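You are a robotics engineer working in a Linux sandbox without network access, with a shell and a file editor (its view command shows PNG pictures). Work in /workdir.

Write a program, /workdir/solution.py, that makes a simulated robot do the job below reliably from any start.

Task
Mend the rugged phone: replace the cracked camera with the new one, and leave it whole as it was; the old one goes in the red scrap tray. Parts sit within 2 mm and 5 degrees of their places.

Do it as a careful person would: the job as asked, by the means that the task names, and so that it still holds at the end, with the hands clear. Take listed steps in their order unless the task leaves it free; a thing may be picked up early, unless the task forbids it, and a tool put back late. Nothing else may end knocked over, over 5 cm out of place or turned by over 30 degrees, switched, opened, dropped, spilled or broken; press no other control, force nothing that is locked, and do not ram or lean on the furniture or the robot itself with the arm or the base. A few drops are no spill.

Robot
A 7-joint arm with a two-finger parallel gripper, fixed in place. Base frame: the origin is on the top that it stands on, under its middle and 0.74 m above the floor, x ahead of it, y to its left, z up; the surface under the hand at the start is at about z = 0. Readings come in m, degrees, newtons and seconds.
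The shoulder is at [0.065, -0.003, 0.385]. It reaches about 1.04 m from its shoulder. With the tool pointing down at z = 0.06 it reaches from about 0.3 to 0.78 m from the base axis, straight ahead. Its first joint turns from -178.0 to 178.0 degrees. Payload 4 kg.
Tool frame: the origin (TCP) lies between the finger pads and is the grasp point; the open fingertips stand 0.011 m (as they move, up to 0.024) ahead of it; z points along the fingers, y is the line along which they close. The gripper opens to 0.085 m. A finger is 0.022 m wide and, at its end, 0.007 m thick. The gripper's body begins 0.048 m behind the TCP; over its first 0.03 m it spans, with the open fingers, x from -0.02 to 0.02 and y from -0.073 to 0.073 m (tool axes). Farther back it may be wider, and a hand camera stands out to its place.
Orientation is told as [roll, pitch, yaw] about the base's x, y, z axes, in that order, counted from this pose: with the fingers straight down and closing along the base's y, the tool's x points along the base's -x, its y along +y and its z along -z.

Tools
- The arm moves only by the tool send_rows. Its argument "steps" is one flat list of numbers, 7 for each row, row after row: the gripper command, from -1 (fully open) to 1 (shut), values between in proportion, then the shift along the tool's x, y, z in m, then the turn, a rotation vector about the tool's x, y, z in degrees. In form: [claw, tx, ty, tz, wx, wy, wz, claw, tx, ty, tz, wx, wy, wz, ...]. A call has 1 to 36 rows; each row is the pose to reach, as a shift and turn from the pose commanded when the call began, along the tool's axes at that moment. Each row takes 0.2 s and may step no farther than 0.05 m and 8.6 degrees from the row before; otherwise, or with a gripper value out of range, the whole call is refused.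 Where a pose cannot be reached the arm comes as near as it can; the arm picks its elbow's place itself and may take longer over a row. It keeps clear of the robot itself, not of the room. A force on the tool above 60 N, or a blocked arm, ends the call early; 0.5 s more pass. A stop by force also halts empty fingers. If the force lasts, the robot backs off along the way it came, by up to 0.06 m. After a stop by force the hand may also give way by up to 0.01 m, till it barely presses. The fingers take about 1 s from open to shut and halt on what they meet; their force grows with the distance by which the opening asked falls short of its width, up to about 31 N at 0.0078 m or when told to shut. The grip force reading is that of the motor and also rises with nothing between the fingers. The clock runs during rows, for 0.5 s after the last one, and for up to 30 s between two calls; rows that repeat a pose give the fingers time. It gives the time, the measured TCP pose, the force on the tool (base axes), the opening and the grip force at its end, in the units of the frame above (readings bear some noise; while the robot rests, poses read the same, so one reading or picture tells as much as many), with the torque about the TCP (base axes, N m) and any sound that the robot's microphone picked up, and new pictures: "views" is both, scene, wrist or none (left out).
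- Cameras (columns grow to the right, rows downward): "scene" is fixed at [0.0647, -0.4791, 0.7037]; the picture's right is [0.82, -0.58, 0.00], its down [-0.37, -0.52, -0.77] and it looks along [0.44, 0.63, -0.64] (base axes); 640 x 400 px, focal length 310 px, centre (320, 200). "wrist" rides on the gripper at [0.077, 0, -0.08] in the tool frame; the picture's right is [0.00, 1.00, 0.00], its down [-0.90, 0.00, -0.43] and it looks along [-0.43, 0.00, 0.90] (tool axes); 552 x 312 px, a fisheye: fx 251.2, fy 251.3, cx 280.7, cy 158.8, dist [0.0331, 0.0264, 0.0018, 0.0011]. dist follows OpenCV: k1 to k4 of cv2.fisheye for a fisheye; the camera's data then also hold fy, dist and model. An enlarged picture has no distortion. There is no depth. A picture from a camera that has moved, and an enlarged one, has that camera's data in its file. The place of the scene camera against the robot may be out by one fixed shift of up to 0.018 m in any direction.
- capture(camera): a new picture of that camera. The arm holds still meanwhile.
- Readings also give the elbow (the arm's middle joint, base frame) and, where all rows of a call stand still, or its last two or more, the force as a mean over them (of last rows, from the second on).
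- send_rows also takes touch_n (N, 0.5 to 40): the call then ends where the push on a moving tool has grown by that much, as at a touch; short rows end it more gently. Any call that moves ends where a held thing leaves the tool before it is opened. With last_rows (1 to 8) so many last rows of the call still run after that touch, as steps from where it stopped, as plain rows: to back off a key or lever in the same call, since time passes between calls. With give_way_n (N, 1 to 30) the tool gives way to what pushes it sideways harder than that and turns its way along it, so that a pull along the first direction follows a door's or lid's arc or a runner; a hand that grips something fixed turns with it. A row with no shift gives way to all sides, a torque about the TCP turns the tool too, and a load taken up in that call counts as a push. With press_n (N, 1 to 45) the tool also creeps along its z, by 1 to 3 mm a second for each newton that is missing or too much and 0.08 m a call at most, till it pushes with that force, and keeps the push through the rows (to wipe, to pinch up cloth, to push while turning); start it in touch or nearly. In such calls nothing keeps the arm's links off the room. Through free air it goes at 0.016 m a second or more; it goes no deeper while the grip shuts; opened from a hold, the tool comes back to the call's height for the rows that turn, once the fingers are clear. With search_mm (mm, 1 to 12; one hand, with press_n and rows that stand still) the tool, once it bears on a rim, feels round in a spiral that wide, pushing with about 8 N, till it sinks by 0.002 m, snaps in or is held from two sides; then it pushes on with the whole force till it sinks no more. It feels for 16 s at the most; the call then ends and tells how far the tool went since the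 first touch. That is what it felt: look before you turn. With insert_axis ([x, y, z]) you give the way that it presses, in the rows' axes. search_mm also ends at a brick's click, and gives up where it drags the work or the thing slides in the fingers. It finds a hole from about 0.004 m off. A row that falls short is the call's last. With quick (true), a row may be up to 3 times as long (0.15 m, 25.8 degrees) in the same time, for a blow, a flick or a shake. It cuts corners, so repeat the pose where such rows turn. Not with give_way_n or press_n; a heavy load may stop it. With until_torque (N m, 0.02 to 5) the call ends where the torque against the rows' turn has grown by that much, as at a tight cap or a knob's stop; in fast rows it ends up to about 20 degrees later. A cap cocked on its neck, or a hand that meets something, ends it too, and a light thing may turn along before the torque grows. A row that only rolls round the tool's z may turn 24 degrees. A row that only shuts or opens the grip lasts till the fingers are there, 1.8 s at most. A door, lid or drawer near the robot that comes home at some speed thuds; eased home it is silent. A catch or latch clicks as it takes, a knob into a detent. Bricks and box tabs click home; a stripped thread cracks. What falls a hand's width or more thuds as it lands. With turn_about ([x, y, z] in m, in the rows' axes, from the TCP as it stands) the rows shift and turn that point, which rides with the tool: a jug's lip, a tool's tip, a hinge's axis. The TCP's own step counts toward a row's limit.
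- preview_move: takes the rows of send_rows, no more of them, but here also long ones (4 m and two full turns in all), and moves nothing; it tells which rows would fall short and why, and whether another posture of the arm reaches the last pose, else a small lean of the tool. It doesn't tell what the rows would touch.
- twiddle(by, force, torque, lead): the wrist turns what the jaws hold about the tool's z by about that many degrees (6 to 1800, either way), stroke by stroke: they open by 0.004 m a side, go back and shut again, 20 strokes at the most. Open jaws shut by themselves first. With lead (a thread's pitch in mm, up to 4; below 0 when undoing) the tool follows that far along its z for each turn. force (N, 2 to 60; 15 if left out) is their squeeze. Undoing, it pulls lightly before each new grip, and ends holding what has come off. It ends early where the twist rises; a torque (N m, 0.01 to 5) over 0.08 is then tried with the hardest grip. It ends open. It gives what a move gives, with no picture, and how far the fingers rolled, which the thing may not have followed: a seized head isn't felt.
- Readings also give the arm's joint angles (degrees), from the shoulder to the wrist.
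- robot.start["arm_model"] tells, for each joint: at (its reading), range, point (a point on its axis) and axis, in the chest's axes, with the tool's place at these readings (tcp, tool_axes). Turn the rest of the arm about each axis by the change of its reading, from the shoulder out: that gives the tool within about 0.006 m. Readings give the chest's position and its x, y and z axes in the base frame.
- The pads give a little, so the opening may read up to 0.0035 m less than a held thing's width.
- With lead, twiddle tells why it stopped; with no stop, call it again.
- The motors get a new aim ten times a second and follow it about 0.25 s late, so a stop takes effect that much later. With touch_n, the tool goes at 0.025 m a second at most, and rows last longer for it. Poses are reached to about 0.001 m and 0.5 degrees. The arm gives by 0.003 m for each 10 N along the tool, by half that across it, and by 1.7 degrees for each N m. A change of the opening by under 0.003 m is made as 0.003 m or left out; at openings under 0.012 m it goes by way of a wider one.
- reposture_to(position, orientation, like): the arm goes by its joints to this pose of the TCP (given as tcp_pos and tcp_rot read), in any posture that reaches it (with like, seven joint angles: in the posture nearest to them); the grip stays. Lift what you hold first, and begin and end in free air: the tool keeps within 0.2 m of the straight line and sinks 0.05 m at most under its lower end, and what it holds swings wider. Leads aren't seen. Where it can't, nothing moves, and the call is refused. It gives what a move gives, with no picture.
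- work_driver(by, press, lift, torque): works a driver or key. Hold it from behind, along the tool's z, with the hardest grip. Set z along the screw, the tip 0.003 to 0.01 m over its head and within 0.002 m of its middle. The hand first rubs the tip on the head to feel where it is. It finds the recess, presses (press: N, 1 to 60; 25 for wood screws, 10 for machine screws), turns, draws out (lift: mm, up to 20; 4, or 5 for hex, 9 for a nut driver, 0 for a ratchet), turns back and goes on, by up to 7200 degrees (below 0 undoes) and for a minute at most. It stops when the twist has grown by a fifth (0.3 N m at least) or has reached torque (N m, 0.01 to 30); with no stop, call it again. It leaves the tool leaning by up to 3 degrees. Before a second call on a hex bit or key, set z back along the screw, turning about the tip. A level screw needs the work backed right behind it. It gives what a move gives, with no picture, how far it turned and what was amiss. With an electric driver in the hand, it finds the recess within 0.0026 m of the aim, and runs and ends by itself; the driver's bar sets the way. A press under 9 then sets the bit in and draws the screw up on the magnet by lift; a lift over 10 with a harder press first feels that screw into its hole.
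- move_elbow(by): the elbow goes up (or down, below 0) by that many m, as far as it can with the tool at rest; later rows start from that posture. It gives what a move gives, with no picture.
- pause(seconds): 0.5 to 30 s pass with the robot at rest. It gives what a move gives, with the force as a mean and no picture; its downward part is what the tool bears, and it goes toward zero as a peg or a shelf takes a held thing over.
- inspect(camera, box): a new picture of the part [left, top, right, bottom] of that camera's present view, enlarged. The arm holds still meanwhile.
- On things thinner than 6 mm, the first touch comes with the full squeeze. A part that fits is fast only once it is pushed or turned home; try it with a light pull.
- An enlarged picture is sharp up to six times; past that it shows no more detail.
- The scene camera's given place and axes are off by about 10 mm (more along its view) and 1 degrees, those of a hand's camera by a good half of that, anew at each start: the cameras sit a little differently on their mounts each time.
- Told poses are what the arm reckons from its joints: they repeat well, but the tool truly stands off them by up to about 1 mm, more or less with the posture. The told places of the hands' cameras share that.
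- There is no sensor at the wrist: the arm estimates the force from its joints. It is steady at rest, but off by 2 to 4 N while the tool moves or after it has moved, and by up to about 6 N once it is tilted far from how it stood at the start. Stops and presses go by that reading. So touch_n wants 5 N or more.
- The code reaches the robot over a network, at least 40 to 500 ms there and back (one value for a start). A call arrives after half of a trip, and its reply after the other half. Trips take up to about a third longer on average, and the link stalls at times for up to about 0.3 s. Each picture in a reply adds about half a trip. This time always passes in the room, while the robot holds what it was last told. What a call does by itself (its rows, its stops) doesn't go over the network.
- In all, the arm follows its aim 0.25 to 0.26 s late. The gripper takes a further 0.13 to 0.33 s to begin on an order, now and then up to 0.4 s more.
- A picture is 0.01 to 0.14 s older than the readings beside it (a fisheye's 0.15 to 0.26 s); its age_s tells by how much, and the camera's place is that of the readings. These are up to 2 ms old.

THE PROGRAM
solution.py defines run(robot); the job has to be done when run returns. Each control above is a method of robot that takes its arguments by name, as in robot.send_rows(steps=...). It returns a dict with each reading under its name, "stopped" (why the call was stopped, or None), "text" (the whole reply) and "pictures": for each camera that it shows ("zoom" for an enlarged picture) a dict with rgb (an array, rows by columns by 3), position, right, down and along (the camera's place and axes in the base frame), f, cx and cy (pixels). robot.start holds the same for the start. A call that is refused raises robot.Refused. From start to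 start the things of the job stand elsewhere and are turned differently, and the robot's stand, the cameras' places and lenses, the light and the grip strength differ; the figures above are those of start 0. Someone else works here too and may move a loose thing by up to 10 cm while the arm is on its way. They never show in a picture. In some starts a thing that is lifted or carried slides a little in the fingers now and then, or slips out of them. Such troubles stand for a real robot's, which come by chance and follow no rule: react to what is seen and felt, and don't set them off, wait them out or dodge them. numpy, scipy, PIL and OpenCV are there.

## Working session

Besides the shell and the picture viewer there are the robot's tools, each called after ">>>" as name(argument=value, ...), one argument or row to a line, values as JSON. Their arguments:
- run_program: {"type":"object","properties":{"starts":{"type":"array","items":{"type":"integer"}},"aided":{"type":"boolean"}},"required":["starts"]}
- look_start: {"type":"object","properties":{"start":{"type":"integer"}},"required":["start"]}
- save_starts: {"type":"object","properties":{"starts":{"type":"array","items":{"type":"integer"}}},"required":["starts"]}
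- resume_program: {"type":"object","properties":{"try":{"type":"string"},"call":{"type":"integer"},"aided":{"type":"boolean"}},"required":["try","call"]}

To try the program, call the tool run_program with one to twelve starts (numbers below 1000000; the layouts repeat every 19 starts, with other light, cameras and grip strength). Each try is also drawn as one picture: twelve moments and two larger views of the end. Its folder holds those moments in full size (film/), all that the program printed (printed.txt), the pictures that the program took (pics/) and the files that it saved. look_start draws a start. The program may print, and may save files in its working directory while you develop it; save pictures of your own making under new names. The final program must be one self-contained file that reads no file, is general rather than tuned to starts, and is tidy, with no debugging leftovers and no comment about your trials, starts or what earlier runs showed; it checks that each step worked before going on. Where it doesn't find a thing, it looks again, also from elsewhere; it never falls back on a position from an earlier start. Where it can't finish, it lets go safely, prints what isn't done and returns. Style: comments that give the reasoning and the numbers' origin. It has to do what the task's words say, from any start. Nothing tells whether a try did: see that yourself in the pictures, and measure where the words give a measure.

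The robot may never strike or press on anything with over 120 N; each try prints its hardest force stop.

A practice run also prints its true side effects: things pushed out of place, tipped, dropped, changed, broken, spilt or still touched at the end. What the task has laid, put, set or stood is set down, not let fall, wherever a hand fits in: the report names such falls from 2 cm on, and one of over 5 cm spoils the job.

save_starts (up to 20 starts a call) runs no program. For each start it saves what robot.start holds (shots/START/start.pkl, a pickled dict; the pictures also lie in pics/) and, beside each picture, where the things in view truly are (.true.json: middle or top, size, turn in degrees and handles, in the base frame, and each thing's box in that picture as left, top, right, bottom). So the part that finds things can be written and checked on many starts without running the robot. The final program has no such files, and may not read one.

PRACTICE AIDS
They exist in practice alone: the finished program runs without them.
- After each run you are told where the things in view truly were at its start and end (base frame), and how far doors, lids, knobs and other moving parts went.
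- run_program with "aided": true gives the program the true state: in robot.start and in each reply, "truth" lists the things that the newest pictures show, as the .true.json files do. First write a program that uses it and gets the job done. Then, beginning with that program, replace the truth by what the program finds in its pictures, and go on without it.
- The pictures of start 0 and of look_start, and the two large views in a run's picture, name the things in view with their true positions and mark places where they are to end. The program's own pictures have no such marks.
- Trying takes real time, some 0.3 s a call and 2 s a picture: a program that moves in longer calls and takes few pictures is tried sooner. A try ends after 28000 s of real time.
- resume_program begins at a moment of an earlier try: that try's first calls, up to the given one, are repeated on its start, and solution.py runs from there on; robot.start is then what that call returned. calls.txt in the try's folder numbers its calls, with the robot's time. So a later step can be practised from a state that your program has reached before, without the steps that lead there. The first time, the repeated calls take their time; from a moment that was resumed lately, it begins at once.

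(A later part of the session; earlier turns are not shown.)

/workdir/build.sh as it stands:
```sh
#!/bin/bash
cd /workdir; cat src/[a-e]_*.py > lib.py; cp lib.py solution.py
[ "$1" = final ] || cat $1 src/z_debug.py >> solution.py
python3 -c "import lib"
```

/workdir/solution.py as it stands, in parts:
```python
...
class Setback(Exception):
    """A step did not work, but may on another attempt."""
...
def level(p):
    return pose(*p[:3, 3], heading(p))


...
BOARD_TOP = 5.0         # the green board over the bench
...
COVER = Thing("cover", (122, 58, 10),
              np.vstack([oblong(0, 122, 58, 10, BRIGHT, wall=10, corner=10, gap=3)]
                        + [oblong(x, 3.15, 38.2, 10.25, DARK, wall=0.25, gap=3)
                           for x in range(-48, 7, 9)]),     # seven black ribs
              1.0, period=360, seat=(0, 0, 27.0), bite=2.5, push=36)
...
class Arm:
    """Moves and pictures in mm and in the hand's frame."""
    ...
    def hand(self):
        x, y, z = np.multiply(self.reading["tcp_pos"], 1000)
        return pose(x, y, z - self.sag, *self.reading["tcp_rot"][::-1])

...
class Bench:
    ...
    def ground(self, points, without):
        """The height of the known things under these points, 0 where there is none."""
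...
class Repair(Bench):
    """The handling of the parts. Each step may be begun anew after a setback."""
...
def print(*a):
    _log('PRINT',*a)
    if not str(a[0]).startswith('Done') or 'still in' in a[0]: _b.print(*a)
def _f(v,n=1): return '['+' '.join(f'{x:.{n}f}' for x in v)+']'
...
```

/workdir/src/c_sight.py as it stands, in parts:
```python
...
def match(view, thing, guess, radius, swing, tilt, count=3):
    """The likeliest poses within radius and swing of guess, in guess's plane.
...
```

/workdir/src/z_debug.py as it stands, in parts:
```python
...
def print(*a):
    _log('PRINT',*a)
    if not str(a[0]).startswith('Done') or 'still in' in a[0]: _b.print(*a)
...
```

>>> run_program(
  starts=[20009,31000,31001,31002,31003,31004,31005,31006,31007,31008,31009,31010],
)

```text
start 20009: the program ran to its end; ended at 329 s after 193 calls; force stops 0; side effects: none; picture: runs/032_start20009/film.png
truly, at the start (base frame, m): clamped phone middle [0.666, 0.276, 0.019], turned -125.0 degrees; new camera middle [0.763, 0.337, 0.017], turned -125.0 degrees; camera guard middle [0.697, 0.254, 0.031], turned -125.0 degrees; rugged cover middle [0.666, 0.276, 0.032], turned -125.0 degrees; scrap top [0.613, 0.13, 0.009], turned -125.0 degrees; leaflet middle [0.466, -0.332, 0.133], turned -135.0 degrees; open handset middle [0.419, -0.115, 0.017], turned -135.0 degrees; red silicone pad middle [0.482, -0.051, 0.017], turned -135.0 degrees; parts board middle [0.417, -0.011, 0.007], turned -135.0 degrees; long battery middle [0.483, 0.054, 0.016], turned -135.0 degrees; press base middle [0.276, -0.141, 0.025], turned -135.0 degrees; blue silicone pad middle [0.315, -0.011, 0.016], turned -135.0 degrees; new screen middle [0.378, 0.053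, 0.016], turned -135.0 degrees; red scrap tray middle [0.613, 0.13, 0.015], turned -125.0 degrees
truly, at the end (base frame, m): clamped phone middle [0.667, 0.277, 0.019], turned -125.0 degrees; new camera middle [0.698, 0.255, 0.03], turned -125.0 degrees; camera guard middle [0.698, 0.255, 0.031], turned -125.0 degrees; rugged cover middle [0.667, 0.277, 0.032], turned -125.0 degrees; cracked camera middle [0.614, 0.131, 0.012], turned -125.0 degrees; scrap top [0.614, 0.131, 0.009], turned -125.0 degrees; red scrap tray middle [0.614, 0.131, 0.015], turned -125.0 degrees; long battery middle [0.483, 0.054, 0.016], turned -135.0 degrees; green job board middle [0.667, 0.276, 0.007], turned -125.0 degrees; red silicone pad middle [0.482, -0.051, 0.017], turned -135.0 degrees; leaflet middle [0.864, 0.094, 0.133], turned -134.0 degrees; new screen middle [0.378, 0.053, 0.016], turned -135.0 degrees; parts board middle [0.417, -0.011, 0.007], turned -135.0 degrees; open handset middle [0.419, -0.115, 0.017], turned -135.0 degrees; blue silicone pad middle [0.315, -0.011, 0.016], turned -135.0 degrees
Done: seeing that the cracked camera is still in the tray.

start 31000: the program ran to its end; ended at 304 s after 193 calls; force stops 0; side effects: none; picture: runs/032_start31000/film.png
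truly, at the start (base frame, m): clamped phone middle [0.648, 0.297, 0.019], turned -139.0 degrees; new camera middle [0.757, 0.332, 0.017], turned -139.0 degrees; camera guard middle [0.673, 0.268, 0.031], turned -139.0 degrees; rugged cover middle [0.648, 0.297, 0.032], turned -139.0 degrees; scrap top [0.562, 0.168, 0.009], turned -139.0 degrees; leaflet middle [0.466, -0.332, 0.133], turned -135.0 degrees; open handset middle [0.419, -0.115, 0.017], turned -135.0 degrees; red silicone pad middle [0.482, -0.051, 0.017], turned -135.0 degrees; parts board middle [0.417, -0.011, 0.007], turned -135.0 degrees; press base middle [0.276, -0.141, 0.025], turned -135.0 degrees; long battery middle [0.483, 0.054, 0.016], turned -135.0 degrees; blue silicone pad middle [0.315, -0.011, 0.016], turned -135.0 degrees; new screen middle [0.378, 0.053, 0.016], turned -135.0 degrees; press plate middle [0.2, -0.327, 0.022], turned -135.0 degrees
truly, at the end (base frame, m): clamped phone middle [0.649, 0.297, 0.019], turned -139.0 degrees; new camera middle [0.675, 0.269, 0.03], turned -139.0 degrees; camera guard middle [0.675, 0.269, 0.031], turned -139.0 degrees; rugged cover middle [0.649, 0.297, 0.032], turned -139.0 degrees; cracked camera middle [0.563, 0.167, 0.012], turned -139.0 degrees; scrap top [0.562, 0.168, 0.009], turned -139.0 degrees; red scrap tray middle [0.562, 0.168, 0.015], turned -139.0 degrees; long battery middle [0.483, 0.054, 0.016], turned -135.0 degrees; green job board middle [0.649, 0.297, 0.007], turned -139.0 degrees; new screen middle [0.378, 0.053, 0.016], turned -135.0 degrees; red silicone pad middle [0.482, -0.051, 0.017], turned -135.0 degrees; parts board middle [0.417, -0.011, 0.007], turned -135.0 degrees; blue silicone pad middle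 [0.315, -0.011, 0.016], turned -135.0 degrees; leaflet middle [0.899, 0.146, 0.133], turned -132.0 degrees; open handset middle [0.419, -0.115, 0.017], turned -135.0 degrees
Done: seeing that the cracked camera is still in the tray.

start 31001: the program ran to its end; ended at 271 s after 178 calls; force stops 0; side effects: none; picture: runs/032_start31001/film.png
truly, at the start (base frame, m): clamped phone middle [0.516, 0.146, 0.019], turned -139.0 degrees; new camera middle [0.624, 0.181, 0.017], turned -139.0 degrees; camera guard middle [0.541, 0.117, 0.031], turned -139.0 degrees; rugged cover middle [0.516, 0.146, 0.032], turned -139.0 degrees; cracked camera middle [0.541, 0.117, 0.03], turned -139.0 degrees; scrap top [0.429, 0.017, 0.009], turned -139.0 degrees; green job board middle [0.516, 0.146, 0.007], turned -139.0 degrees; red scrap tray middle [0.429, 0.017, 0.015], turned -139.0 degrees; long battery middle [0.342, -0.087, 0.016], turned -135.0 degrees; new screen middle [0.237, -0.088, 0.016], turned -135.0 degrees
truly, at the end (base frame, m): clamped phone middle [0.516, 0.146, 0.019], turned -139.0 degrees; new camera middle [0.541, 0.118, 0.03], turned -139.0 degrees; camera guard middle [0.541, 0.118, 0.031], turned -139.0 degrees; rugged cover middle [0.516, 0.146, 0.032], turned -139.0 degrees; cracked camera middle [0.429, 0.018, 0.012], turned -139.0 degrees; scrap top [0.43, 0.017, 0.009], turned -139.0 degrees; red scrap tray middle [0.43, 0.017, 0.015], turned -139.0 degrees; long battery middle [0.342, -0.087, 0.016], turned -135.0 degrees; green job board middle [0.516, 0.146, 0.007], turned -139.0 degrees; new screen middle [0.237, -0.088, 0.016], turned -135.0 degrees; red silicone pad middle [0.341, -0.192, 0.017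], turned -135.0 degrees; parts board middle [0.276, -0.153, 0.007], turned -135.0 degrees; leaflet middle [0.737, -0.028, 0.133], turned -131.0 degrees; blue silicone pad middle [0.173, -0.152, 0.016], turned -135.0 degrees; open handset middle [0.277, -0.256, 0.017], turned -135.0 degrees
Done: seeing that the cracked camera is still in the tray.

start 31002: the program ran to its end; ended at 386 s after 195 calls; force stops 0; side effects: none; picture: runs/032_start31002/film.png
truly, at the start (base frame, m): clamped phone middle [0.257, 0.552, 0.019], turned -96.0 degrees; new camera middle [0.312, 0.652, 0.017], turned -96.0 degrees; camera guard middle [0.294, 0.548, 0.031], turned -96.0 degrees; rugged cover middle [0.257, 0.552, 0.032], turned -96.0 degrees; scrap top [0.281, 0.399, 0.009], turned -96.0 degrees; red scrap tray middle [0.281, 0.399, 0.015], turned -96.0 degrees; green job board middle [0.257, 0.552, 0.007], turned -96.0 degrees; long battery middle [0.303, 0.23, 0.016], turned -90.0 degrees; new screen middle [0.23, 0.155, 0.016], turned -90.0 degrees; leaflet middle [0.491, 0.502, 0.133], turned -90.0 degrees; parts board middle [0.303, 0.137, 0.007], turned -90.0 degrees
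truly, at the end (base frame, m): clamped phone middle [0.257, 0.553, 0.019], turned -96.0 degrees; new camera middle [0.295, 0.55, 0.03], turned -95.0 degrees; camera guard middle [0.295, 0.55, 0.031], turned -96.0 degrees; rugged cover middle [0.257, 0.553, 0.032], turned -95.0 degrees; cracked camera middle [0.282, 0.4, 0.012], turned -96.0 degrees; scrap top [0.282, 0.4, 0.009], turned -96.0 degrees; red scrap tray middle [0.282, 0.4, 0.015], turned -96.0 degrees; green job board middle [0.257, 0.553, 0.007], turned -96.0 degrees; long battery middle [0.303, 0.23, 0.016], turned -90.0 degrees; leaflet middle [0.491, 0.502, 0.133], turned -90.0 degrees; new screen middle [0.23, 0.155, 0.016], turned -90.0 degrees; red silicone pad middle [0.377, 0.155, 0.017], turned -90.0 degrees; parts board middle [0.303, 0.137, 0.007], turned -90.0 degrees; blue silicone pad middle [0.23, 0.065, 0.016], turned -90.0 degrees; open handset middle [0.377, 0.065, 0.017], turned -90.0 degrees
Done: seeing that the cracked camera is still in the tray.

start 31003: the program ran to its end; ended at 249 s after 169 calls; force stops 0; side effects: none; picture: runs/032_start31003/film.png
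truly, at the start (base frame, m): clamped phone middle [0.601, -0.238, 0.019], turned -178.0 degrees; new camera middle [0.707, -0.28, 0.017], turned -178.0 degrees; camera guard middle [0.602, -0.276, 0.031], turned -178.0 degrees; rugged cover middle [0.601, -0.238, 0.032], turned -178.0 degrees; scrap top [0.745, -0.187, 0.009], turned 16.0 degrees; leaflet middle [0.553, -0.511, 0.133], turned -178.0 degrees; long battery middle [0.28, -0.253, 0.016], turned -180.0 degrees; red silicone pad middle [0.205, -0.327, 0.017], turned -180.0 degrees; parts board middle [0.187, -0.253, 0.007], turned -180.0 degrees; open handset middle [0.115, -0.327, 0.017], turned 180.0 degrees; new screen middle [0.205, -0.18, 0.016], turned -180.0 degrees; green job board middle [0.601, -0.238, 0.007], turned -178.0 degrees; blue silicone pad middle [0.115, -0.18, 0.016], turned -180.0 degrees; leaflet middle [-0.005, -0.514, 0.133], turned -180.0 degrees
truly, at the end (base frame, m): clamped phone middle [0.601, -0.239, 0.019], turned -178.0 degrees; new camera middle [0.602, -0.276, 0.03], turned -178.0 degrees; camera guard middle [0.603, -0.277, 0.031], turned -178.0 degrees; rugged cover middle [0.601, -0.239, 0.032], turned -178.0 degrees; cracked camera middle [0.746, -0.186, 0.012], turned -178.0 degrees; scrap top [0.746, -0.187, 0.009], turned 16.0 degrees; red scrap tray middle [0.746, -0.187, 0.015], turned 16.0 degrees; green job board middle [0.601, -0.238, 0.007], turned -178.0 degrees; leaflet middle [0.553, -0.511, 0.133], turned -178.0 degrees
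Done: seeing that the cracked camera is still in the tray.

start 31004: the program ran to its end; ended at 331 s after 177 calls; force stops 0; side effects: none; picture: runs/032_start31004/film.png
truly, at the start (base frame, m): clamped phone middle [0.614, 0.247, 0.019], turned -143.0 degrees; new camera middle [0.725, 0.273, 0.017], turned -143.0 degrees; camera guard middle [0.637, 0.216, 0.031], turned -143.0 degrees; rugged cover middle [0.614, 0.247, 0.032], turned -143.0 degrees; scrap top [0.518, 0.125, 0.009], turned -143.0 degrees; leaflet middle [0.43, -0.367, 0.133], turned -135.0 degrees; open handset middle [0.383, -0.15, 0.017], turned -135.0 degrees; red silicone pad middle [0.447, -0.086, 0.017], turned -135.0 degrees; parts board middle [0.382, -0.047, 0.007], turned -135.0 degrees; long battery middle [0.448, 0.019, 0.016], turned -135.0 degrees; press base middle [0.24, -0.177, 0.025], turned -135.0 degrees; blue silicone pad middle [0.279, -0.046, 0.016], turned -135.0 degrees; new screen middle [0.343, 0.018, 0.016], turned -135.0 degrees
truly, at the end (base frame, m): clamped phone middle [0.615, 0.247, 0.019], turned -143.0 degrees; new camera middle [0.638, 0.217, 0.03], turned -143.0 degrees; camera guard middle [0.638, 0.217, 0.031], turned -143.0 degrees; rugged cover middle [0.615, 0.247, 0.032], turned -143.0 degrees; cracked camera middle [0.518, 0.126, 0.012], turned -143.0 degrees; scrap top [0.518, 0.125, 0.009], turned -143.0 degrees; red scrap tray middle [0.518, 0.125, 0.015], turned -143.0 degrees; long battery middle [0.448, 0.019, 0.016], turned -135.0 degrees; green job board middle [0.615, 0.247, 0.007], turned -143.0 degrees; new screen middle [0.343, 0.018, 0.016], turned -135.0 degrees; red silicone pad middle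 [0.447, -0.086, 0.017], turned -135.0 degrees; parts board middle [0.382, -0.047, 0.007], turned -135.0 degrees; blue silicone pad middle [0.279, -0.046, 0.016], turned -135.0 degrees; leaflet middle [0.833, 0.092, 0.133], turned -138.0 degrees; open handset middle [0.383, -0.15, 0.017], turned -135.0 degrees; press base middle [0.24, -0.177, 0.025], turned -135.0 degrees
Done: seeing that the cracked camera is still in the tray.

start 31005: the program ran to its end; ended at 280 s after 177 calls; force stops 0; side effects: none; picture: runs/032_start31005/film.png
truly, at the start (base frame, m): clamped phone middle [0.565, 0.238, 0.019], turned -133.0 degrees; new camera middle [0.669, 0.285, 0.017], turned -133.0 degrees; camera guard middle [0.593, 0.212, 0.031], turned -133.0 degrees; rugged cover middle [0.565, 0.238, 0.032], turned -133.0 degrees; scrap top [0.493, 0.1, 0.009], turned -133.0 degrees; red silicone pad middle [0.376, -0.086, 0.017], turned -135.0 degrees; leaflet middle [0.36, -0.367, 0.133], turned -135.0 degrees; open handset middle [0.313, -0.15, 0.017], turned -135.0 degrees; long battery middle [0.377, 0.019, 0.016], turned -135.0 degrees; parts board middle [0.311, -0.047, 0.007], turned -135.0 degrees; red scrap tray middle [0.493, 0.1, 0.015], turned -133.0 degrees; leaflet middle [0.734, 0.046, 0.133], turned -135.0 degrees; new screen middle [0.272, 0.018, 0.016], turned -135.0 degrees; blue silicone pad middle [0.209, -0.046, 0.016], turned -135.0 degrees; press base middle [0.17, -0.177, 0.025], turned -135.0 degrees
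truly, at the end (base frame, m): clamped phone middle [0.566, 0.238, 0.019], turned -133.0 degrees; new camera middle [0.594, 0.212, 0.03], turned -133.0 degrees; camera guard middle [0.594, 0.212, 0.031], turned -133.0 degrees; rugged cover middle [0.566, 0.238, 0.032], turned -133.0 degrees; cracked camera middle [0.494, 0.101, 0.012], turned -133.0 degrees; scrap top [0.494, 0.1, 0.009], turned -133.0 degrees; red scrap tray middle [0.494, 0.1, 0.015], turned -133.0 degrees; long battery middle [0.377, 0.019, 0.016], turned -135.0 degrees; green job board middle [0.566, 0.238, 0.007], turned -133.0 degrees; leaflet middle [0.734, 0.046, 0.133], turned -135.0 degrees; red silicone pad middle [0.376, -0.086, 0.017], turned -135.0 degrees; new screen middle [0.272, 0.018, 0.016], turned -135.0 degrees; parts board middle [0.311, -0.047, 0.007], turned -135.0 degrees; open handset middle [0.313, -0.15, 0.017], turned -135.0 degrees; blue silicone pad middle [0.209, -0.046, 0.016], turned -135.0 degrees
Done: seeing that the cracked camera is still in the tray.

start 31006: the program ran to its end; ended at 263 s after 175 calls; force stops 0; side effects: none; picture: runs/032_start31006/film.png
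truly, at the start (base frame, m): clamped phone middle [0.586, 0.235, 0.019], turned -117.0 degrees; new camera middle [0.674, 0.308, 0.017], turned -117.0 degrees; rugged cover middle [0.586, 0.235, 0.032], turned -117.0 degrees; scrap top [0.553, 0.083, 0.009], turned -117.0 degrees
truly, at the end (base frame, m): clamped phone middle [0.587, 0.236, 0.019], turned -117.0 degrees; new camera middle [0.62, 0.218, 0.03], turned -117.0 degrees; camera guard middle [0.62, 0.218, 0.031], turned -117.0 degrees; rugged cover middle [0.587, 0.236, 0.032], turned -117.0 degrees; cracked camera middle [0.553, 0.084, 0.012], turned -117.0 degrees; scrap top [0.553, 0.084, 0.009], turned -117.0 degrees; red scrap tray middle [0.553, 0.084, 0.015], turned -117.0 degrees; long battery middle [0.412, -0.016, 0.016], turned -135.0 degrees; green job board middle [0.586, 0.235, 0.007], turned -117.0 degrees; leaflet middle [0.787, 0.021, 0.133], turned -129.0 degrees; red silicone pad middle [0.412, -0.122, 0.017], turned -135.0 degrees; new screen middle [0.308, -0.018, 0.016], turned -135.0 degrees; parts board middle [0.346, -0.082, 0.007], turned -135.0 degrees; open handset middle [0.348, -0.185, 0.017], turned -135.0 degrees; blue silicone pad middle [0.244, -0.081, 0.016], turned -135.0 degrees
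Done: seeing that the cracked camera is still in the tray.

start 31007: the program ran to its end; ended at 262 s after 170 calls; force stops 0; side effects: none; picture: runs/032_start31007/film.png
truly, at the start (base frame, m): clamped phone middle [0.293, 0.557, 0.019], turned -84.0 degrees; new camera middle [0.327, 0.666, 0.017], turned -84.0 degrees; camera guard middle [0.33, 0.561, 0.031], turned -84.0 degrees; rugged cover middle [0.293, 0.557, 0.032], turned -84.0 degrees; cracked camera middle [0.33, 0.561, 0.03], turned -84.0 degrees; scrap top [0.347, 0.412, 0.009], turned -84.0 degrees
truly, at the end (base frame, m): clamped phone middle [0.293, 0.557, 0.019], turned -84.0 degrees; new camera middle [0.331, 0.561, 0.03], turned -84.0 degrees; camera guard middle [0.331, 0.561, 0.031], turned -85.0 degrees; rugged cover middle [0.293, 0.557, 0.032], turned -84.0 degrees; cracked camera middle [0.348, 0.411, 0.012], turned -84.0 degrees; scrap top [0.348, 0.412, 0.009], turned -84.0 degrees; red scrap tray middle [0.348, 0.412, 0.015], turned -84.0 degrees; green job board middle [0.293, 0.557, 0.007], turned -84.0 degrees; leaflet middle [0.546, 0.497, 0.133], turned -85.0 degrees; long battery middle [0.303, 0.23, 0.016], turned -90.0 degrees; red silicone pad middle [0.377, 0.155, 0.017], turned -90.0 degrees; new screen middle [0.23, 0.155, 0.016], turned -90.0 degrees; parts board middle [0.303, 0.137, 0.007], turned -90.0 degrees; open handset middle [0.377, 0.065, 0.017], turned -90.0 degrees; blue silicone pad middle [0.23, 0.065, 0.016], turned -90.0 degrees
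Done: seeing that the cracked camera is still in the tray.

start 31008: the program ran to its end; ended at 255 s after 175 calls; force stops 0; side effects: none; picture: runs/032_start31008/film.png
truly, at the start (base frame, m): clamped phone middle [0.592, 0.258, 0.019], turned -138.0 degrees; new camera middle [0.701, 0.295, 0.017], turned -138.0 degrees; camera guard middle [0.618, 0.23, 0.031], turned -138.0 degrees; rugged cover middle [0.592, 0.258, 0.032], turned -138.0 degrees; scrap top [0.507, 0.128, 0.009], turned -138.0 degrees; red scrap tray middle [0.507, 0.128, 0.015], turned -138.0 degrees; long battery middle [0.448, 0.019, 0.016], turned -135.0 degrees; green job board middle [0.592, 0.258, 0.007], turned -138.0 degrees; new screen middle [0.343, 0.018, 0.016], turned -135.0 degrees; red silicone pad middle [0.447, -0.086, 0.017], turned -135.0 degrees; parts board middle [0.382, -0.047, 0.007], turned -135.0 degrees; leaflet middle [0.848, 0.152, 0.133], turned -139.0 degrees; blue silicone pad middle [0.279, -0.046, 0.016], turned -135.0 degrees
truly, at the end (base frame, m): clamped phone middle [0.593, 0.259, 0.019], turned -138.0 degrees; new camera middle [0.619, 0.23, 0.03], turned -138.0 degrees; camera guard middle [0.619, 0.23, 0.031], turned -137.0 degrees; rugged cover middle [0.593, 0.259, 0.032], turned -138.0 degrees; cracked camera middle [0.509, 0.129, 0.012], turned -138.0 degrees; scrap top [0.508, 0.129, 0.009], turned -138.0 degrees; red scrap tray middle [0.508, 0.129, 0.015], turned -138.0 degrees; long battery middle [0.448, 0.019, 0.016], turned -135.0 degrees; green job board middle [0.593, 0.258, 0.007], turned -138.0 degrees; new screen middle [0.343, 0.018, 0.016], turned -135.0 degrees; red silicone pad middle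 [0.447, -0.086, 0.017], turned -135.0 degrees; parts board middle [0.382, -0.047, 0.007], turned -135.0 degrees; blue silicone pad middle [0.279, -0.046, 0.016], turned -135.0 degrees; open handset middle [0.383, -0.15, 0.017], turned -135.0 degrees; leaflet middle [0.848, 0.152, 0.133], turned -139.0 degrees; press base middle [0.24, -0.177, 0.025], turned -135.0 degrees
Done: seeing that the cracked camera is still in the tray.

start 31009: the program ran to its end; ended at 264 s after 175 calls; force stops 0; side effects: none; picture: runs/032_start31009/film.png
truly, at the start (base frame, m): clamped phone middle [0.613, 0.258, 0.019], turned -132.0 degrees; new camera middle [0.717, 0.305, 0.017], turned -132.0 degrees; camera guard middle [0.641, 0.232, 0.031], turned -132.0 degrees; rugged cover middle [0.613, 0.258, 0.032], turned -132.0 degrees; cracked camera middle [0.641, 0.232, 0.03], turned -132.0 degrees; scrap top [0.542, 0.12, 0.009], turned -132.0 degrees; long battery middle [0.448, 0.019, 0.016], turned -135.0 degrees; red scrap tray middle [0.542, 0.12, 0.015], turned -132.0 degrees; red silicone pad middle [0.447, -0.086, 0.017], turned -135.0 degrees; leaflet middle [0.849, 0.087, 0.133], turned -131.0 degrees; parts board middle [0.382, -0.047, 0.007], turned -135.0 degrees; open handset middle [0.383, -0.15, 0.017], turned -135.0 degrees; new screen middle [0.343, 0.018, 0.016], turned -135.0 degrees; green job board middle [0.613, 0.258, 0.007], turned -132.0 degrees; blue silicone pad middle [0.279, -0.046, 0.016], turned -135.0 degrees; leaflet middle [0.43, -0.367, 0.133], turned -135.0 degrees
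truly, at the end (base frame, m): clamped phone middle [0.614, 0.259, 0.019], turned -132.0 degrees; new camera middle [0.643, 0.233, 0.03], turned -132.0 degrees; camera guard middle [0.643, 0.233, 0.031], turned -132.0 degrees; rugged cover middle [0.614, 0.259, 0.032], turned -132.0 degrees; cracked camera middle [0.542, 0.12, 0.012], turned -133.0 degrees; scrap top [0.542, 0.121, 0.009], turned -132.0 degrees; red scrap tray middle [0.542, 0.121, 0.015], turned -132.0 degrees; long battery middle [0.448, 0.019, 0.016], turned -135.0 degrees; green job board middle [0.614, 0.258, 0.007], turned -132.0 degrees; new screen middle [0.343, 0.018, 0.016], turned -135.0 degrees; red silicone pad middle [0.447, -0.086, 0.017], turned -135.0 degrees; parts board middle [0.382, -0.047, 0.007], turned -135.0 degrees; leaflet middle [0.849, 0.087, 0.133], turned -131.0 degrees; blue silicone pad middle [0.279, -0.046, 0.016], turned -135.0 degrees; open handset middle [0.383, -0.15, 0.017], turned -135.0 degrees
Done: seeing that the cracked camera is still in the tray.

start 31010: the program ran to its end; ended at 317 s after 205 calls; force stops 0; side effects: none; picture: runs/032_start31010/film.png
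truly, at the start (base frame, m): clamped phone middle [0.666, 0.276, 0.019], turned -125.0 degrees; new camera middle [0.763, 0.337, 0.017], turned -125.0 degrees; rugged cover middle [0.666, 0.276, 0.032], turned -125.0 degrees; scrap top [0.613, 0.13, 0.009], turned -125.0 degrees; green job board middle [0.666, 0.276, 0.007], turned -125.0 degrees; new screen middle [0.378, 0.053, 0.016], turned -135.0 degrees; red scrap tray middle [0.613, 0.13, 0.015], turned -125.0 degrees; long battery middle [0.483, 0.054, 0.016], turned -135.0 degrees
truly, at the end (base frame, m): clamped phone middle [0.667, 0.277, 0.019], turned -125.0 degrees; new camera middle [0.698, 0.255, 0.03], turned -125.0 degrees; camera guard middle [0.698, 0.255, 0.031], turned -125.0 degrees; rugged cover middle [0.667, 0.277, 0.032], turned -125.0 degrees; cracked camera middle [0.614, 0.13, 0.012], turned -125.0 degrees; scrap top [0.614, 0.131, 0.009], turned -125.0 degrees; red scrap tray middle [0.614, 0.131, 0.015], turned -125.0 degrees; long battery middle [0.483, 0.054, 0.016], turned -135.0 degrees; green job board middle [0.666, 0.276, 0.007], turned -125.0 degrees; red silicone pad middle [0.482, -0.051, 0.017], turned -135.0 degrees; leaflet middle [0.864, 0.094, 0.133], turned -134.0 degrees; new screen middle [0.378, 0.053, 0.016], turned -135.0 degrees; parts board middle [0.417, -0.011, 0.007], turned -135.0 degrees; open handset middle [0.419, -0.115, 0.017], turned -135.0 degrees; blue silicone pad middle [0.315, -0.011, 0.016], turned -135.0 degrees
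Once more, since the part slipped out of the fingers.
Done: seeing that the cracked camera is still in the tray.
```

```bash
cd /workdir && python3 - <<'E'
import glob,re,numpy as np,collections
np.set_printoptions(suppress=True,precision=2,linewidth=170)
D=collections.defaultdict(list); none=[]
for f in sorted(glob.glob('runs/*/log.txt')):
    if int(f[5:8]) not in (18,19,20,22,27,28,31,32): continue
    step=''
    for l in open(f):
        if re.match(r'== (take_off|scrap|fit_in|calibrate|find_phone)',l): step=l[3:].strip()
        if l.startswith('mount'):
            v=[float(x) for x in re.findall(r'-?\d+\.\d+',l)]; D['mount mm'].append(np.linalg.norm(v[:3])); D['sag'].append(v[6]); step='survey'
        m=re.search(r'-> lower_onto (\S+)',l)
        if m: D['lower '+step].append(float(m.group(1)))
        m=re.search(r'see (.*?) \[(.*?)\] (None)?',l)
        if m:
            q=[float(x) for x in m.group(2).split(',') if x]
            if m.group(3):
                if ' r130 ' not in l and step!='find_phone': none.append((f[5:-8],l.split()[0],step,m.group(1),max(q,default=0),re.search(r' r\d+',l).group(0)))
            else: D['share '+m.group(1)+(' held' if 'hand' in l else '')].append(max(q))
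for k in sorted(D): print(f'{k:32s}',len(D[k]),np.quantile(D[k],[0,.02,.5,.98,1]))
for n in none: print(*n)
E
grep -B4 -A8 "left the tool" runs/032_start31010/log.txt | cut -c1-170
```

```text
lower fit_in camera guard        73 [0.39 0.66 1.27 1.97 2.23]
lower fit_in cover               71 [0.36 0.55 1.12 1.79 1.91]
lower fit_in new camera          81 [-5.13 -5.03  1.22  1.9   2.03]
lower scrap cracked camera       70 [0.02 0.04 0.7  1.38 2.22]
lower take_off camera guard      70 [-5.04 -4.85  0.1   0.72  0.77]
lower take_off cover             70 [-5.74 -5.59 -5.08 -0.18  0.05]
mount mm                         71 [ 1.53  2.29  7.19 14.59 23.34]
sag                              71 [-0.69 -0.65  0.01  0.78  0.9 ]
share camera guard               432 [0.78 0.82 0.91 0.96 0.97]
share camera guard held          356 [0.67 0.7  0.86 0.94 0.95]
share cover                      939 [0.77 0.81 0.9  0.97 0.99]
share cover held                 361 [0.81 0.85 0.93 0.97 0.98]
share cracked camera             263 [0.78 0.82 0.91 0.98 0.99]
share cracked camera held        140 [0.72 0.81 0.91 0.98 0.98]
share new camera                 429 [0.8  0.83 0.91 0.97 0.99]
share new camera held            232 [0.68 0.71 0.88 0.96 0.98]
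share phone                      211 [0.77 0.81 0.93 0.98 0.98]
share scrap tray                 337 [0.65 0.7  0.85 0.96 0.99]
018_start12 148 fit_in cover cover 0  r8
018_start12 152 fit_in cover cover 0  r25
018_start18 72 scrap cracked camera scrap tray 0.6  r25
019_start29 148 fit_in cover cover 0  r8
019_start29 152 fit_in cover cover 0  r25
020_start31 79 scrap cracked camera cracked camera 0.36  r8
020_start32 148 fit_in cover cover 0  r8
020_start32 152 fit_in cover cover 0.27  r25
020_start34 32 survey scrap tray 0.6  r25
020_start34 135 fit_in camera guard camera guard 0  r25
020_start37 77 scrap cracked camera cracked camera 0.37  r8
020_start40 149 fit_in camera guard camera guard 0  r25
020_start49 77 scrap cracked camera cracked camera 0.4  r8
022_start12012 149 fit_in cover cover 0  r8
022_start12012 153 fit_in cover cover 0  r25
022_start2002 160 fit_in cover cover 0.57  r25
022_start7007 15 calibrate cover 0.93  r30
022_start8008 24 survey new camera 0.3  r25
022_start8008 106 fit_in new camera new camera 0.34  r25
022_start8008 110 fit_in new camera new camera 0.38  r25
022_start8008 114 fit_in new camera new camera 0.31  r25
027_start512 135 fit_in camera guard camera guard 0  r25
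027_start574 148 fit_in cover cover 0  r8
027_start574 152 fit_in cover cover 0  r25
027_start9009 33 take_off cover cover 0.92  r25
032_start31002 122 fit_in camera guard camera guard 0  r25
166 send 8  t 261.1 [-188.4 -0.7 33.9 -0.3 0.1 0.1] F [-1.5, -1.0, -0.5] w 58.0 j4,7 73.3 89.6   
167    see cover [0.9, 0.68, 0.67] [-188.43 -1.57 11.64 0.06 0.00 -0.06] hand [0.01 -0.96 -22.24 0.37 -0.10 -0.16] r10 0.1s
168    see cover [0.92, 0.69, 0.69] [-188.43 -1.56 11.54 0.07 -0.00 -0.04] hand [0.01 -0.95 -22.34 0.38 -0.10 -0.14] r10 0.1s
169 send 6  t 263.5 [-188.3 -0.3 64.7 -0.3 0.1 0.1] F [-1.1, -0.6, -2.4] w 58.0 j4,7 73.5 90.0   
170 send 13  t 265.5 [-83.9 -26.1 65.4 -0.3 0.1 -0.1] F [-0.3, -1.7, -1.9] w 12.5 j4,7 70.0 100.1 stopped in row 7: the held thing left the tool;   
PRINT Once more, since the part slipped out of the fingers.
== recover
171 send 3  t 266.8 [-84.3 -26.0 66.6 -0.3 0.0 -0.2] F [-0.9, -1.9, -2.3] w 0.0 j4,7 70.0 100.1   
== fit_in cover
== find cover
172 send 2  t 269.2 [-84.3 -26.0 66.5 -0.3 0.0 -0.2] F [-0.9, -1.9, -2.2] w 85.3 j4,7 70.0 100.1   
173 send 4  t 270.6 [-72.2 -27.4 130.2 0.2 -0.1 -0.0] F [-0.3, -1.7, -0.5] w 85.3 j4,7 68.5 102.6   
174    see cover [0.9, 0.38, 0.34] [-103.23 -18.32 17.40 -18.54 -11.04 13.16]  r25 0.6s
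```

```bash
cd /workdir && grep -H "^mount" runs/0{18,19,20,22,27,32}_*/log.txt | sed 's/\[//;s/\]//' | awk '{printf "%.1f %s %s %s %s\n", sqrt($2^2+$3^2+$4^2),$1,$2,$3,$4}' | sort -n | tail -4; grep -H "see scrap tray" runs/0{22,27,28,31,32}_*/log.txt | grep -v None | sed 's/\[/ /;s/,/ /' | sort -k5 -n | head -6 | cut -c1-150; sed -n 26,36p runs/022_start8008/log.txt | cut -c1-150
```

```text
14.1 runs/019_start24/log.txt:mount -1.80 -10.13 9.69
14.4 runs/020_start33/log.txt:mount 2.78 5.09 -13.22
14.7 runs/032_start31007/log.txt:mount -1.64 -1.61 14.52
23.3 runs/027_start538/log.txt:mount -3.34 -6.41 -22.19
runs/032_start31008/log.txt:171    see scrap tray  0.72  0.4, 0.49] [39.19 -150.49 4.70 -0.18 0.04 0.03]  r25 0.1s
runs/022_start4004/log.txt:27    see scrap tray  0.74  0.41, 0.6] [-47.06 145.70 8.26 13.86 -0.02 -0.01]  r130 0.1s
runs/027_start517/log.txt:72    see scrap tray  0.74  0.56, 0.39] [39.59 -149.94 3.87 0.07 0.07 0.02]  r25 0.1s
runs/032_start31005/log.txt:29    see scrap tray  0.74  0.47, 0.46] [39.17 -148.77 7.08 -0.05 0.00 -0.01]  r130 0.1s
runs/022_start1001/log.txt:72    see scrap tray  0.75  0.56, 0.44] [39.64 -149.82 4.60 0.09 0.08 0.00]  r25 0.1s
runs/027_start525/log.txt:71    see scrap tray  0.75  0.33, 0.41] [39.83 -149.93 4.62 0.16 0.07 -0.06]  r25 0.1s
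22    see new camera [0.94, 0.44, 0.38] [45.56 105.54 13.02 -0.11 0.54 -0.20]  r130 0.7s
23 send 6  t 35.8 [0.1 35.1 70.9 -0.1 -0.1 -0.2] F [0.3, 0.1, 0.6] w 85.1 j4,7 19.7 116.0   
24    see new camera [0.28, 0.24, 0.18, 0.29, 0.28, 0.25, 0.3, 0.26, 0.3, 0.2, 0.21, 0.28, 0.06, 0.08, 0.06, 0.22, 0.17, 0.19, 0.26, 0.14, 0.15] None 
25 send 8  t 40.5 [10.0 -120.4 201.3 -0.1 0.1 -0.1] F [-0.1, 0.0, 0.8] w 85.1 j4,7 69.1 122.4   
26    see new camera [0.35, 0.5, 0.17, 0.23, 0.24, 0.21, 0.49, 0.29, 0.36, 0.18, 0.22, 0.17, 0.17, 0.23, 0.1, 0.24, 0.24, 0.16, 0.27, 0.25, 0.22, 0.53
27 send 11  t 50.7 [-205.3 91.0 199.1 -0.1 0.1 -0.1] F [-0.4, -0.4, 0.2] w 85.1 j4,7 19.8 99.2   
28    see new camera [0.6, 0.5, 0.38, 0.54, 0.58, 0.57, 0.21, 0.49, 0.54, 0.47, 0.51, 0.54, 0.51, 0.57, 0.54, 0.57, 0.58, 0.53, 0.58, 0.78, 0.3] None 
29 send 9  t 61.7 [-199.6 -120.2 199.9 -0.1 0.0 0.1] F [-0.2, 0.6, 0.3] w 85.1 j4,7 90.6 102.0   
30    see new camera [0.54, 0.51, 0.36, 0.52, 0.33, 0.45, 0.34, 0.49, 0.45, 0.46, 0.5, 0.38, 0.46, 0.43, 0.43, 0.56, 0.51, 0.31, 0.39, 0.51, 0.37, 0.5
31 send 13  t 73.9 [-25.3 36.0 200.2 -79.7 0.1 0.2] F [-1.4, -0.7, 0.5] w 85.1 j4,7 21.1 38.0   
32    see new camera [0.92, 0.34, 0.36] [45.43 105.39 13.45 0.06 1.69 0.21]  r130 0.8s
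```

```bash
cd /workdir && cat > inj3.py <<'E'

import random, collections
ATTEMPTS=24
_R=random.Random(); _done=collections.Counter(); _follow=Arm.follow; _persist=Repair.persist
def persist(self,step,*p):
    _S['step']=(step.__name__,)+p
    if step.__name__=='survey': _R.seed(int(self.arm.robot.start['pictures']['wrist']['rgb'].sum()))
    return _persist(self,step,*p)
Repair.persist=persist
def follow(self,path,**o):
    j=_S['job']
    if j and j.held is COVER and self.opening==0 and not o and len(path)>=5 and np.linalg.norm((path[-1]-self.hand)[:2,3])>30:
        if _done[_S['step']]<(2 if _S['step'][0]=='take_off' else 5) and _R.random()<0.65:
            _done[_S['step']]+=1; k=_R.randrange(1,len(path)-2)
            _follow(self,path[:k]); self.opening=j.held_width+14
            try: _follow(self,path[k:k+1]*3)
            except Setback: pass
            fallen=level(self.hand@j.in_hand); fallen[2,3]=max(BOARD_TOP,j.ground(fallen[:3,3],COVER)); j.where[COVER],j.held=fallen,None
            raise Setback('INJ')
    return _follow(self,path,**o)
Arm.follow=follow
E
./build.sh inj3.py; sed -i "s/    if not str(a\[0\]).startswith('Done') or/    if not str(a[0]).startswith(('Done','Once more, since INJ.')) or/" solution.py
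```

```text
(no output)
```

>>> run_program(
  starts=[2,5,8,9,13,14],
  aided=true,
)

```text
start 2: the program ran to its end; ended at 416 s after 282 calls; force stops 0; side effects: none; picture: runs/033_start2/film.png
truly, at the start (base frame, m): clamped phone middle [0.666, 0.276, 0.019], turned -125.0 degrees; new camera middle [0.763, 0.337, 0.017], turned -125.0 degrees; rugged cover middle [0.666, 0.276, 0.032], turned -125.0 degrees; scrap top [0.613, 0.13, 0.009], turned -125.0 degrees; red scrap tray middle [0.613, 0.13, 0.015], turned -125.0 degrees; green job board middle [0.666, 0.276, 0.007], turned -125.0 degrees; long battery middle [0.483, 0.054, 0.016], turned -135.0 degrees; new screen middle [0.378, 0.053, 0.016], turned -135.0 degrees
truly, at the end (base frame, m): clamped phone middle [0.667, 0.277, 0.019], turned -125.0 degrees; new camera middle [0.699, 0.256, 0.03], turned -125.0 degrees; camera guard middle [0.698, 0.255, 0.031], turned -125.0 degrees; rugged cover middle [0.667, 0.277, 0.032], turned -125.0 degrees; cracked camera middle [0.612, 0.126, 0.012], turned -123.0 degrees; scrap top [0.612, 0.126, 0.009], turned -123.0 degrees; red scrap tray middle [0.612, 0.126, 0.015], turned -123.0 degrees; long battery middle [0.483, 0.054, 0.016], turned -135.0 degrees; green job board middle [0.667, 0.277, 0.007], turned -125.0 degrees; leaflet middle [0.864, 0.094, 0.133], turned -134.0 degrees; red silicone pad middle [0.482, -0.051, 0.017], turned -135.0 degrees; new screen middle [0.378, 0.053, 0.016], turned -135.0 degrees; parts board middle [0.417, -0.011, 0.007], turned -135.0 degrees; open handset middle [0.419, -0.115, 0.017], turned -135.0 degrees; blue silicone pad middle [0.315, -0.011, 0.016], turned -135.0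 degrees
Once more, since the fingers did not get down beside the cover.
Once more, since the fingers did not get down beside the cover.
Done: seeing that the cracked camera is still in the tray.

start 5: the program ran to its end; ended at 379 s after 257 calls; force stops 0; side effects: none; picture: runs/033_start5/film.png
truly, at the start (base frame, m): clamped phone middle [0.233, 0.546, 0.019], turned -90.0 degrees; new camera middle [0.278, 0.651, 0.017], turned -90.0 degrees; camera guard middle [0.271, 0.546, 0.031], turned -90.0 degrees; rugged cover middle [0.233, 0.546, 0.032], turned -90.0 degrees; cracked camera middle [0.271, 0.546, 0.03], turned -90.0 degrees; scrap top [0.273, 0.396, 0.009], turned -90.0 degrees; red silicone pad middle [0.377, 0.155, 0.017], turned -90.0 degrees; long battery middle [0.303, 0.23, 0.016], turned -90.0 degrees; leaflet middle [0.501, 0.563, 0.133], turned -96.0 degrees; open handset middle [0.377, 0.065, 0.017], turned -90.0 degrees; parts board middle [0.303, 0.137, 0.007], turned -90.0 degrees; red scrap tray middle [0.273, 0.396, 0.015], turned -90.0 degrees; new screen middle [0.23, 0.155, 0.016], turned -90.0 degrees; leaflet middle [0.564, -0.055, 0.133], turned -90.0 degrees
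truly, at the end (base frame, m): clamped phone middle [0.233, 0.547, 0.019], turned -90.0 degrees; new camera middle [0.271, 0.547, 0.03], turned -89.0 degrees; camera guard middle [0.271, 0.547, 0.031], turned -90.0 degrees; rugged cover middle [0.233, 0.547, 0.032], turned -90.0 degrees; cracked camera middle [0.274, 0.398, 0.012], turned -90.0 degrees; scrap top [0.273, 0.397, 0.009], turned -90.0 degrees; red scrap tray middle [0.273, 0.397, 0.015], turned -90.0 degrees; green job board middle [0.233, 0.547, 0.007], turned -90.0 degrees; long battery middle [0.303, 0.23, 0.016], turned -90.0 degrees; new screen middle [0.23, 0.155, 0.016], turned -90.0 degrees; leaflet middle [0.501, 0.563, 0.133], turned -96.0 degrees; red silicone pad middle [0.377, 0.155, 0.017], turned -90.0 degrees; parts board middle [0.303, 0.137, 0.007], turned -90.0 degrees; blue silicone pad middle [0.23, 0.065, 0.016], turned -90.0 degrees; open handset middle [0.377, 0.065, 0.017], turned -90.0 degrees
Once more, since the fingers did not close on the cover.
Done: seeing that the cracked camera is still in the tray.

start 8: the program ran to its end; ended at 379 s after 262 calls; force stops 0; side effects: none; picture: runs/033_start8/film.png
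truly, at the start (base frame, m): clamped phone middle [0.515, 0.258, 0.019], turned -141.0 degrees; new camera middle [0.625, 0.288, 0.017], turned -141.0 degrees; camera guard middle [0.539, 0.228, 0.031], turned -141.0 degrees; rugged cover middle [0.515, 0.258, 0.032], turned -141.0 degrees; scrap top [0.423, 0.133, 0.009], turned -141.0 degrees; green job board middle [0.515, 0.258, 0.007], turned -141.0 degrees; red scrap tray middle [0.423, 0.133, 0.015], turned -141.0 degrees; leaflet middle [0.751, 0.123, 0.133], turned -144.0 degrees; long battery middle [0.377, 0.019, 0.016], turned -135.0 degrees
truly, at the end (base frame, m): clamped phone middle [0.516, 0.258, 0.019], turned -141.0 degrees; new camera middle [0.539, 0.228, 0.03], turned -141.0 degrees; camera guard middle [0.539, 0.228, 0.031], turned -141.0 degrees; rugged cover middle [0.516, 0.258, 0.032], turned -141.0 degrees; cracked camera middle [0.422, 0.131, 0.012], turned -140.0 degrees; scrap top [0.421, 0.13, 0.009], turned -140.0 degrees; red scrap tray middle [0.421, 0.13, 0.015], turned -140.0 degrees; long battery middle [0.377, 0.019, 0.016], turned -135.0 degrees; green job board middle [0.515, 0.258, 0.007], turned -141.0 degrees; new screen middle [0.272, 0.018, 0.016], turned -135.0 degrees; parts board middle [0.311, -0.047, 0.007], turned -135.0 degrees; red silicone pad middle [0.376, -0.086, 0.017], turned -135.0 degrees; blue silicone pad middle [0.209, -0.046, 0.016], turned -135.0 degrees; leaflet middle [0.751, 0.123, 0.133], turned -144.0 degrees; open handset middle [0.313, -0.15, 0.017], turned -135.0 degrees; press base middle [0.17, -0.177, 0.025], turned -135.0 degrees
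Once more, since the fingers did not get down beside the cover.
Done: seeing that the cracked camera is still in the tray.

start 9: the program ran to its end; ended at 590 s after 301 calls; force stops 0; side effects: none; picture: runs/033_start9/film.png
truly, at the start (base frame, m): clamped phone middle [0.668, 0.33, 0.019], turned -124.0 degrees; new camera middle [0.764, 0.391, 0.017], turned -124.0 degrees; camera guard middle [0.699, 0.308, 0.031], turned -124.0 degrees; rugged cover middle [0.668, 0.33, 0.032], turned -124.0 degrees; scrap top [0.616, 0.183, 0.009], turned -124.0 degrees; red scrap tray middle [0.616, 0.183, 0.015], turned -124.0 degrees; green job board middle [0.668, 0.33, 0.007], turned -124.0 degrees; long battery middle [0.483, 0.054, 0.016], turned -135.0 degrees; new screen middle [0.378, 0.053, 0.016], turned -135.0 degrees; parts board middle [0.417, -0.011, 0.007], turned -135.0 degrees
truly, at the end (base frame, m): clamped phone middle [0.67, 0.331, 0.019], turned -124.0 degrees; new camera middle [0.701, 0.309, 0.03], turned -124.0 degrees; camera guard middle [0.701, 0.309, 0.031], turned -124.0 degrees; rugged cover middle [0.67, 0.331, 0.032], turned -124.0 degrees; cracked camera middle [0.618, 0.184, 0.012], turned -124.0 degrees; scrap top [0.617, 0.184, 0.009], turned -124.0 degrees; red scrap tray middle [0.617, 0.184, 0.015], turned -124.0 degrees; green job board middle [0.669, 0.33, 0.007], turned -124.0 degrees; long battery middle [0.483, 0.054, 0.016], turned -135.0 degrees; leaflet middle [0.863, 0.11, 0.133], turned -144.0 degrees; new screen middle [0.378, 0.053, 0.016], turned -135.0 degrees; red silicone pad middle [0.482, -0.051, 0.017], turned -135.0 degrees; parts board middle [0.417, -0.011, 0.007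], turned -135.0 degrees; blue silicone pad middle [0.315, -0.011, 0.016], turned -135.0 degrees; open handset middle [0.419, -0.115, 0.017], turned -135.0 degrees
Done: seeing that the cracked camera is still in the tray.

start 13: the program ran to its end; ended at 314 s after 214 calls; force stops 0; side effects: none; picture: runs/033_start13/film.png
truly, at the start (base frame, m): clamped phone middle [0.256, 0.552, 0.019], turned -96.0 degrees; new camera middle [0.311, 0.652, 0.017], turned -96.0 degrees; camera guard middle [0.294, 0.548, 0.031], turned -96.0 degrees; rugged cover middle [0.256, 0.552, 0.032], turned -96.0 degrees; scrap top [0.281, 0.399, 0.009], turned -96.0 degrees; red scrap tray middle [0.281, 0.399, 0.015], turned -96.0 degrees; green job board middle [0.256, 0.552, 0.007], turned -96.0 degrees; long battery middle [0.303, 0.23, 0.016], turned -90.0 degrees; leaflet middle [0.491, 0.502, 0.133], turned -90.0 degrees; new screen middle [0.23, 0.155, 0.016], turned -90.0 degrees; parts board middle [0.303, 0.137, 0.007], turned -90.0 degrees
truly, at the end (base frame, m): clamped phone middle [0.257, 0.553, 0.019], turned -96.0 degrees; new camera middle [0.294, 0.549, 0.03], turned -95.0 degrees; camera guard middle [0.294, 0.549, 0.031], turned -95.0 degrees; rugged cover middle [0.257, 0.553, 0.032], turned -96.0 degrees; cracked camera middle [0.282, 0.401, 0.012], turned -96.0 degrees; scrap top [0.281, 0.399, 0.009], turned -96.0 degrees; red scrap tray middle [0.281, 0.399, 0.015], turned -96.0 degrees; green job board middle [0.256, 0.553, 0.007], turned -96.0 degrees; long battery middle [0.303, 0.23, 0.016], turned -90.0 degrees; leaflet middle [0.491, 0.502, 0.133], turned -90.0 degrees; new screen middle [0.23, 0.155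, 0.016], turned -90.0 degrees; red silicone pad middle [0.377, 0.155, 0.017], turned -90.0 degrees; parts board middle [0.303, 0.137, 0.007], turned -90.0 degrees; blue silicone pad middle [0.23, 0.065, 0.016], turned -90.0 degrees; open handset middle [0.377, 0.065, 0.017], turned -90.0 degrees
Done: seeing that the cracked camera is still in the tray.

start 14: the program ran to its end; ended at 311 s after 217 calls; force stops 0; side effects: none; picture: runs/033_start14/film.png
truly, at the start (base frame, m): clamped phone middle [0.601, -0.238, 0.019], turned -178.0 degrees; new camera middle [0.707, -0.28, 0.017], turned -178.0 degrees; camera guard middle [0.602, -0.276, 0.031], turned -178.0 degrees; rugged cover middle [0.601, -0.238, 0.032], turned -178.0 degrees; cracked camera middle [0.602, -0.276, 0.03], turned -178.0 degrees; scrap top [0.745, -0.187, 0.009], turned 16.0 degrees; green job board middle [0.601, -0.238, 0.007], turned -178.0 degrees; red scrap tray middle [0.745, -0.187, 0.015], turned 16.0 degrees
truly, at the end (base frame, m): clamped phone middle [0.602, -0.239, 0.019], turned -178.0 degrees; new camera middle [0.603, -0.277, 0.03], turned -178.0 degrees; camera guard middle [0.603, -0.277, 0.031], turned -178.0 degrees; rugged cover middle [0.602, -0.239, 0.032], turned -178.0 degrees; cracked camera middle [0.746, -0.187, 0.012], turned -178.0 degrees; scrap top [0.746, -0.187, 0.009], turned 16.0 degrees; red scrap tray middle [0.746, -0.187, 0.015], turned 16.0 degrees; green job board middle [0.601, -0.239, 0.007], turned -178.0 degrees; leaflet middle [0.553, -0.511, 0.133], turned -178.0 degrees
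Done: seeing that the cracked camera is still in the tray.
```

```bash
cd /workdir && grep -c "since INJ" runs/033_*/log.txt; grep -h -B9 "fingers did not" runs/033_*/log.txt | grep "see\|best_grip \[\|touch_n\|PRINT" | cut -c1-165
```

```text
runs/033_start13/log.txt:3
runs/033_start14/log.txt:3
runs/033_start2/log.txt:5
runs/033_start5/log.txt:5
runs/033_start8/log.txt:5
runs/033_start9/log.txt:5
185    see cover [0.84, 0.68, 0.54] [1.12 -61.30 15.23 -0.16 0.10 20.77]  r25 0.7s
   -> best_grip [0 0 0]
188    see cover [0.84, 0.67, 0.67] [0.77 -61.38 15.29 -0.14 0.11 20.66]  r8 0.1s
189 send 8 {'touch_n': 8} t 290.5 [0.3 -67.8 50.8 -0.2 0.2 20.8] F [1.9, 0.5, 1.3] w 66.0 j4,7 89.1 97.9 stopped in row 7: the force on the tool changed   
PRINT Once more, since the fingers did not get down beside the cover.
193    see cover [0.84, 0.64, 0.65] [0.87 -61.56 15.04 -0.16 0.13 20.93]  r25 0.5s
   -> best_grip [0 0 5]
196    see cover [0.88, 0.67, 0.65] [0.94 -61.24 15.34 -0.13 0.11 20.72]  r8 0.1s
197 send 8 {'touch_n': 8} t 302.4 [5.6 -66.4 41.5 0.0 -0.1 20.8] F [2.5, 0.9, 5.8] w 66.4 j4,7 88.0 97.9   
PRINT Once more, since the fingers did not get down beside the cover.
   -> best_grip [0 0 0]
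202    see cover [0.94, 0.74, 0.75] [0.86 -49.32 20.46 0.08 0.07 33.23]  r8 0.1s
203 send 6 {'touch_n': 8} t 298.9 [1.0 -60.7 44.1 -0.2 0.1 33.2] F [1.5, -0.5, -2.1] w 66.0 j4,7 121.3 92.2   
PRINT Once more, since the fingers did not close on the cover.
205    see cover [0.92, 0.47, 0.6] [-1.97 -57.41 16.74 2.20 -0.83 22.51]  r25 0.6s
   -> best_grip [0 0 0]
208    see cover [0.9, 0.72, 0.73] [-2.00 -57.42 16.84 2.23 -0.84 22.37]  r8 0.1s
209 send 8 {'touch_n': 8} t 305.1 [-2.2 -63.6 41.4 2.3 -1.0 22.6] F [2.6, -0.2, 4.6] w 66.0 j4,7 125.9 81.0   
PRINT Once more, since the fingers did not get down beside the cover.
```

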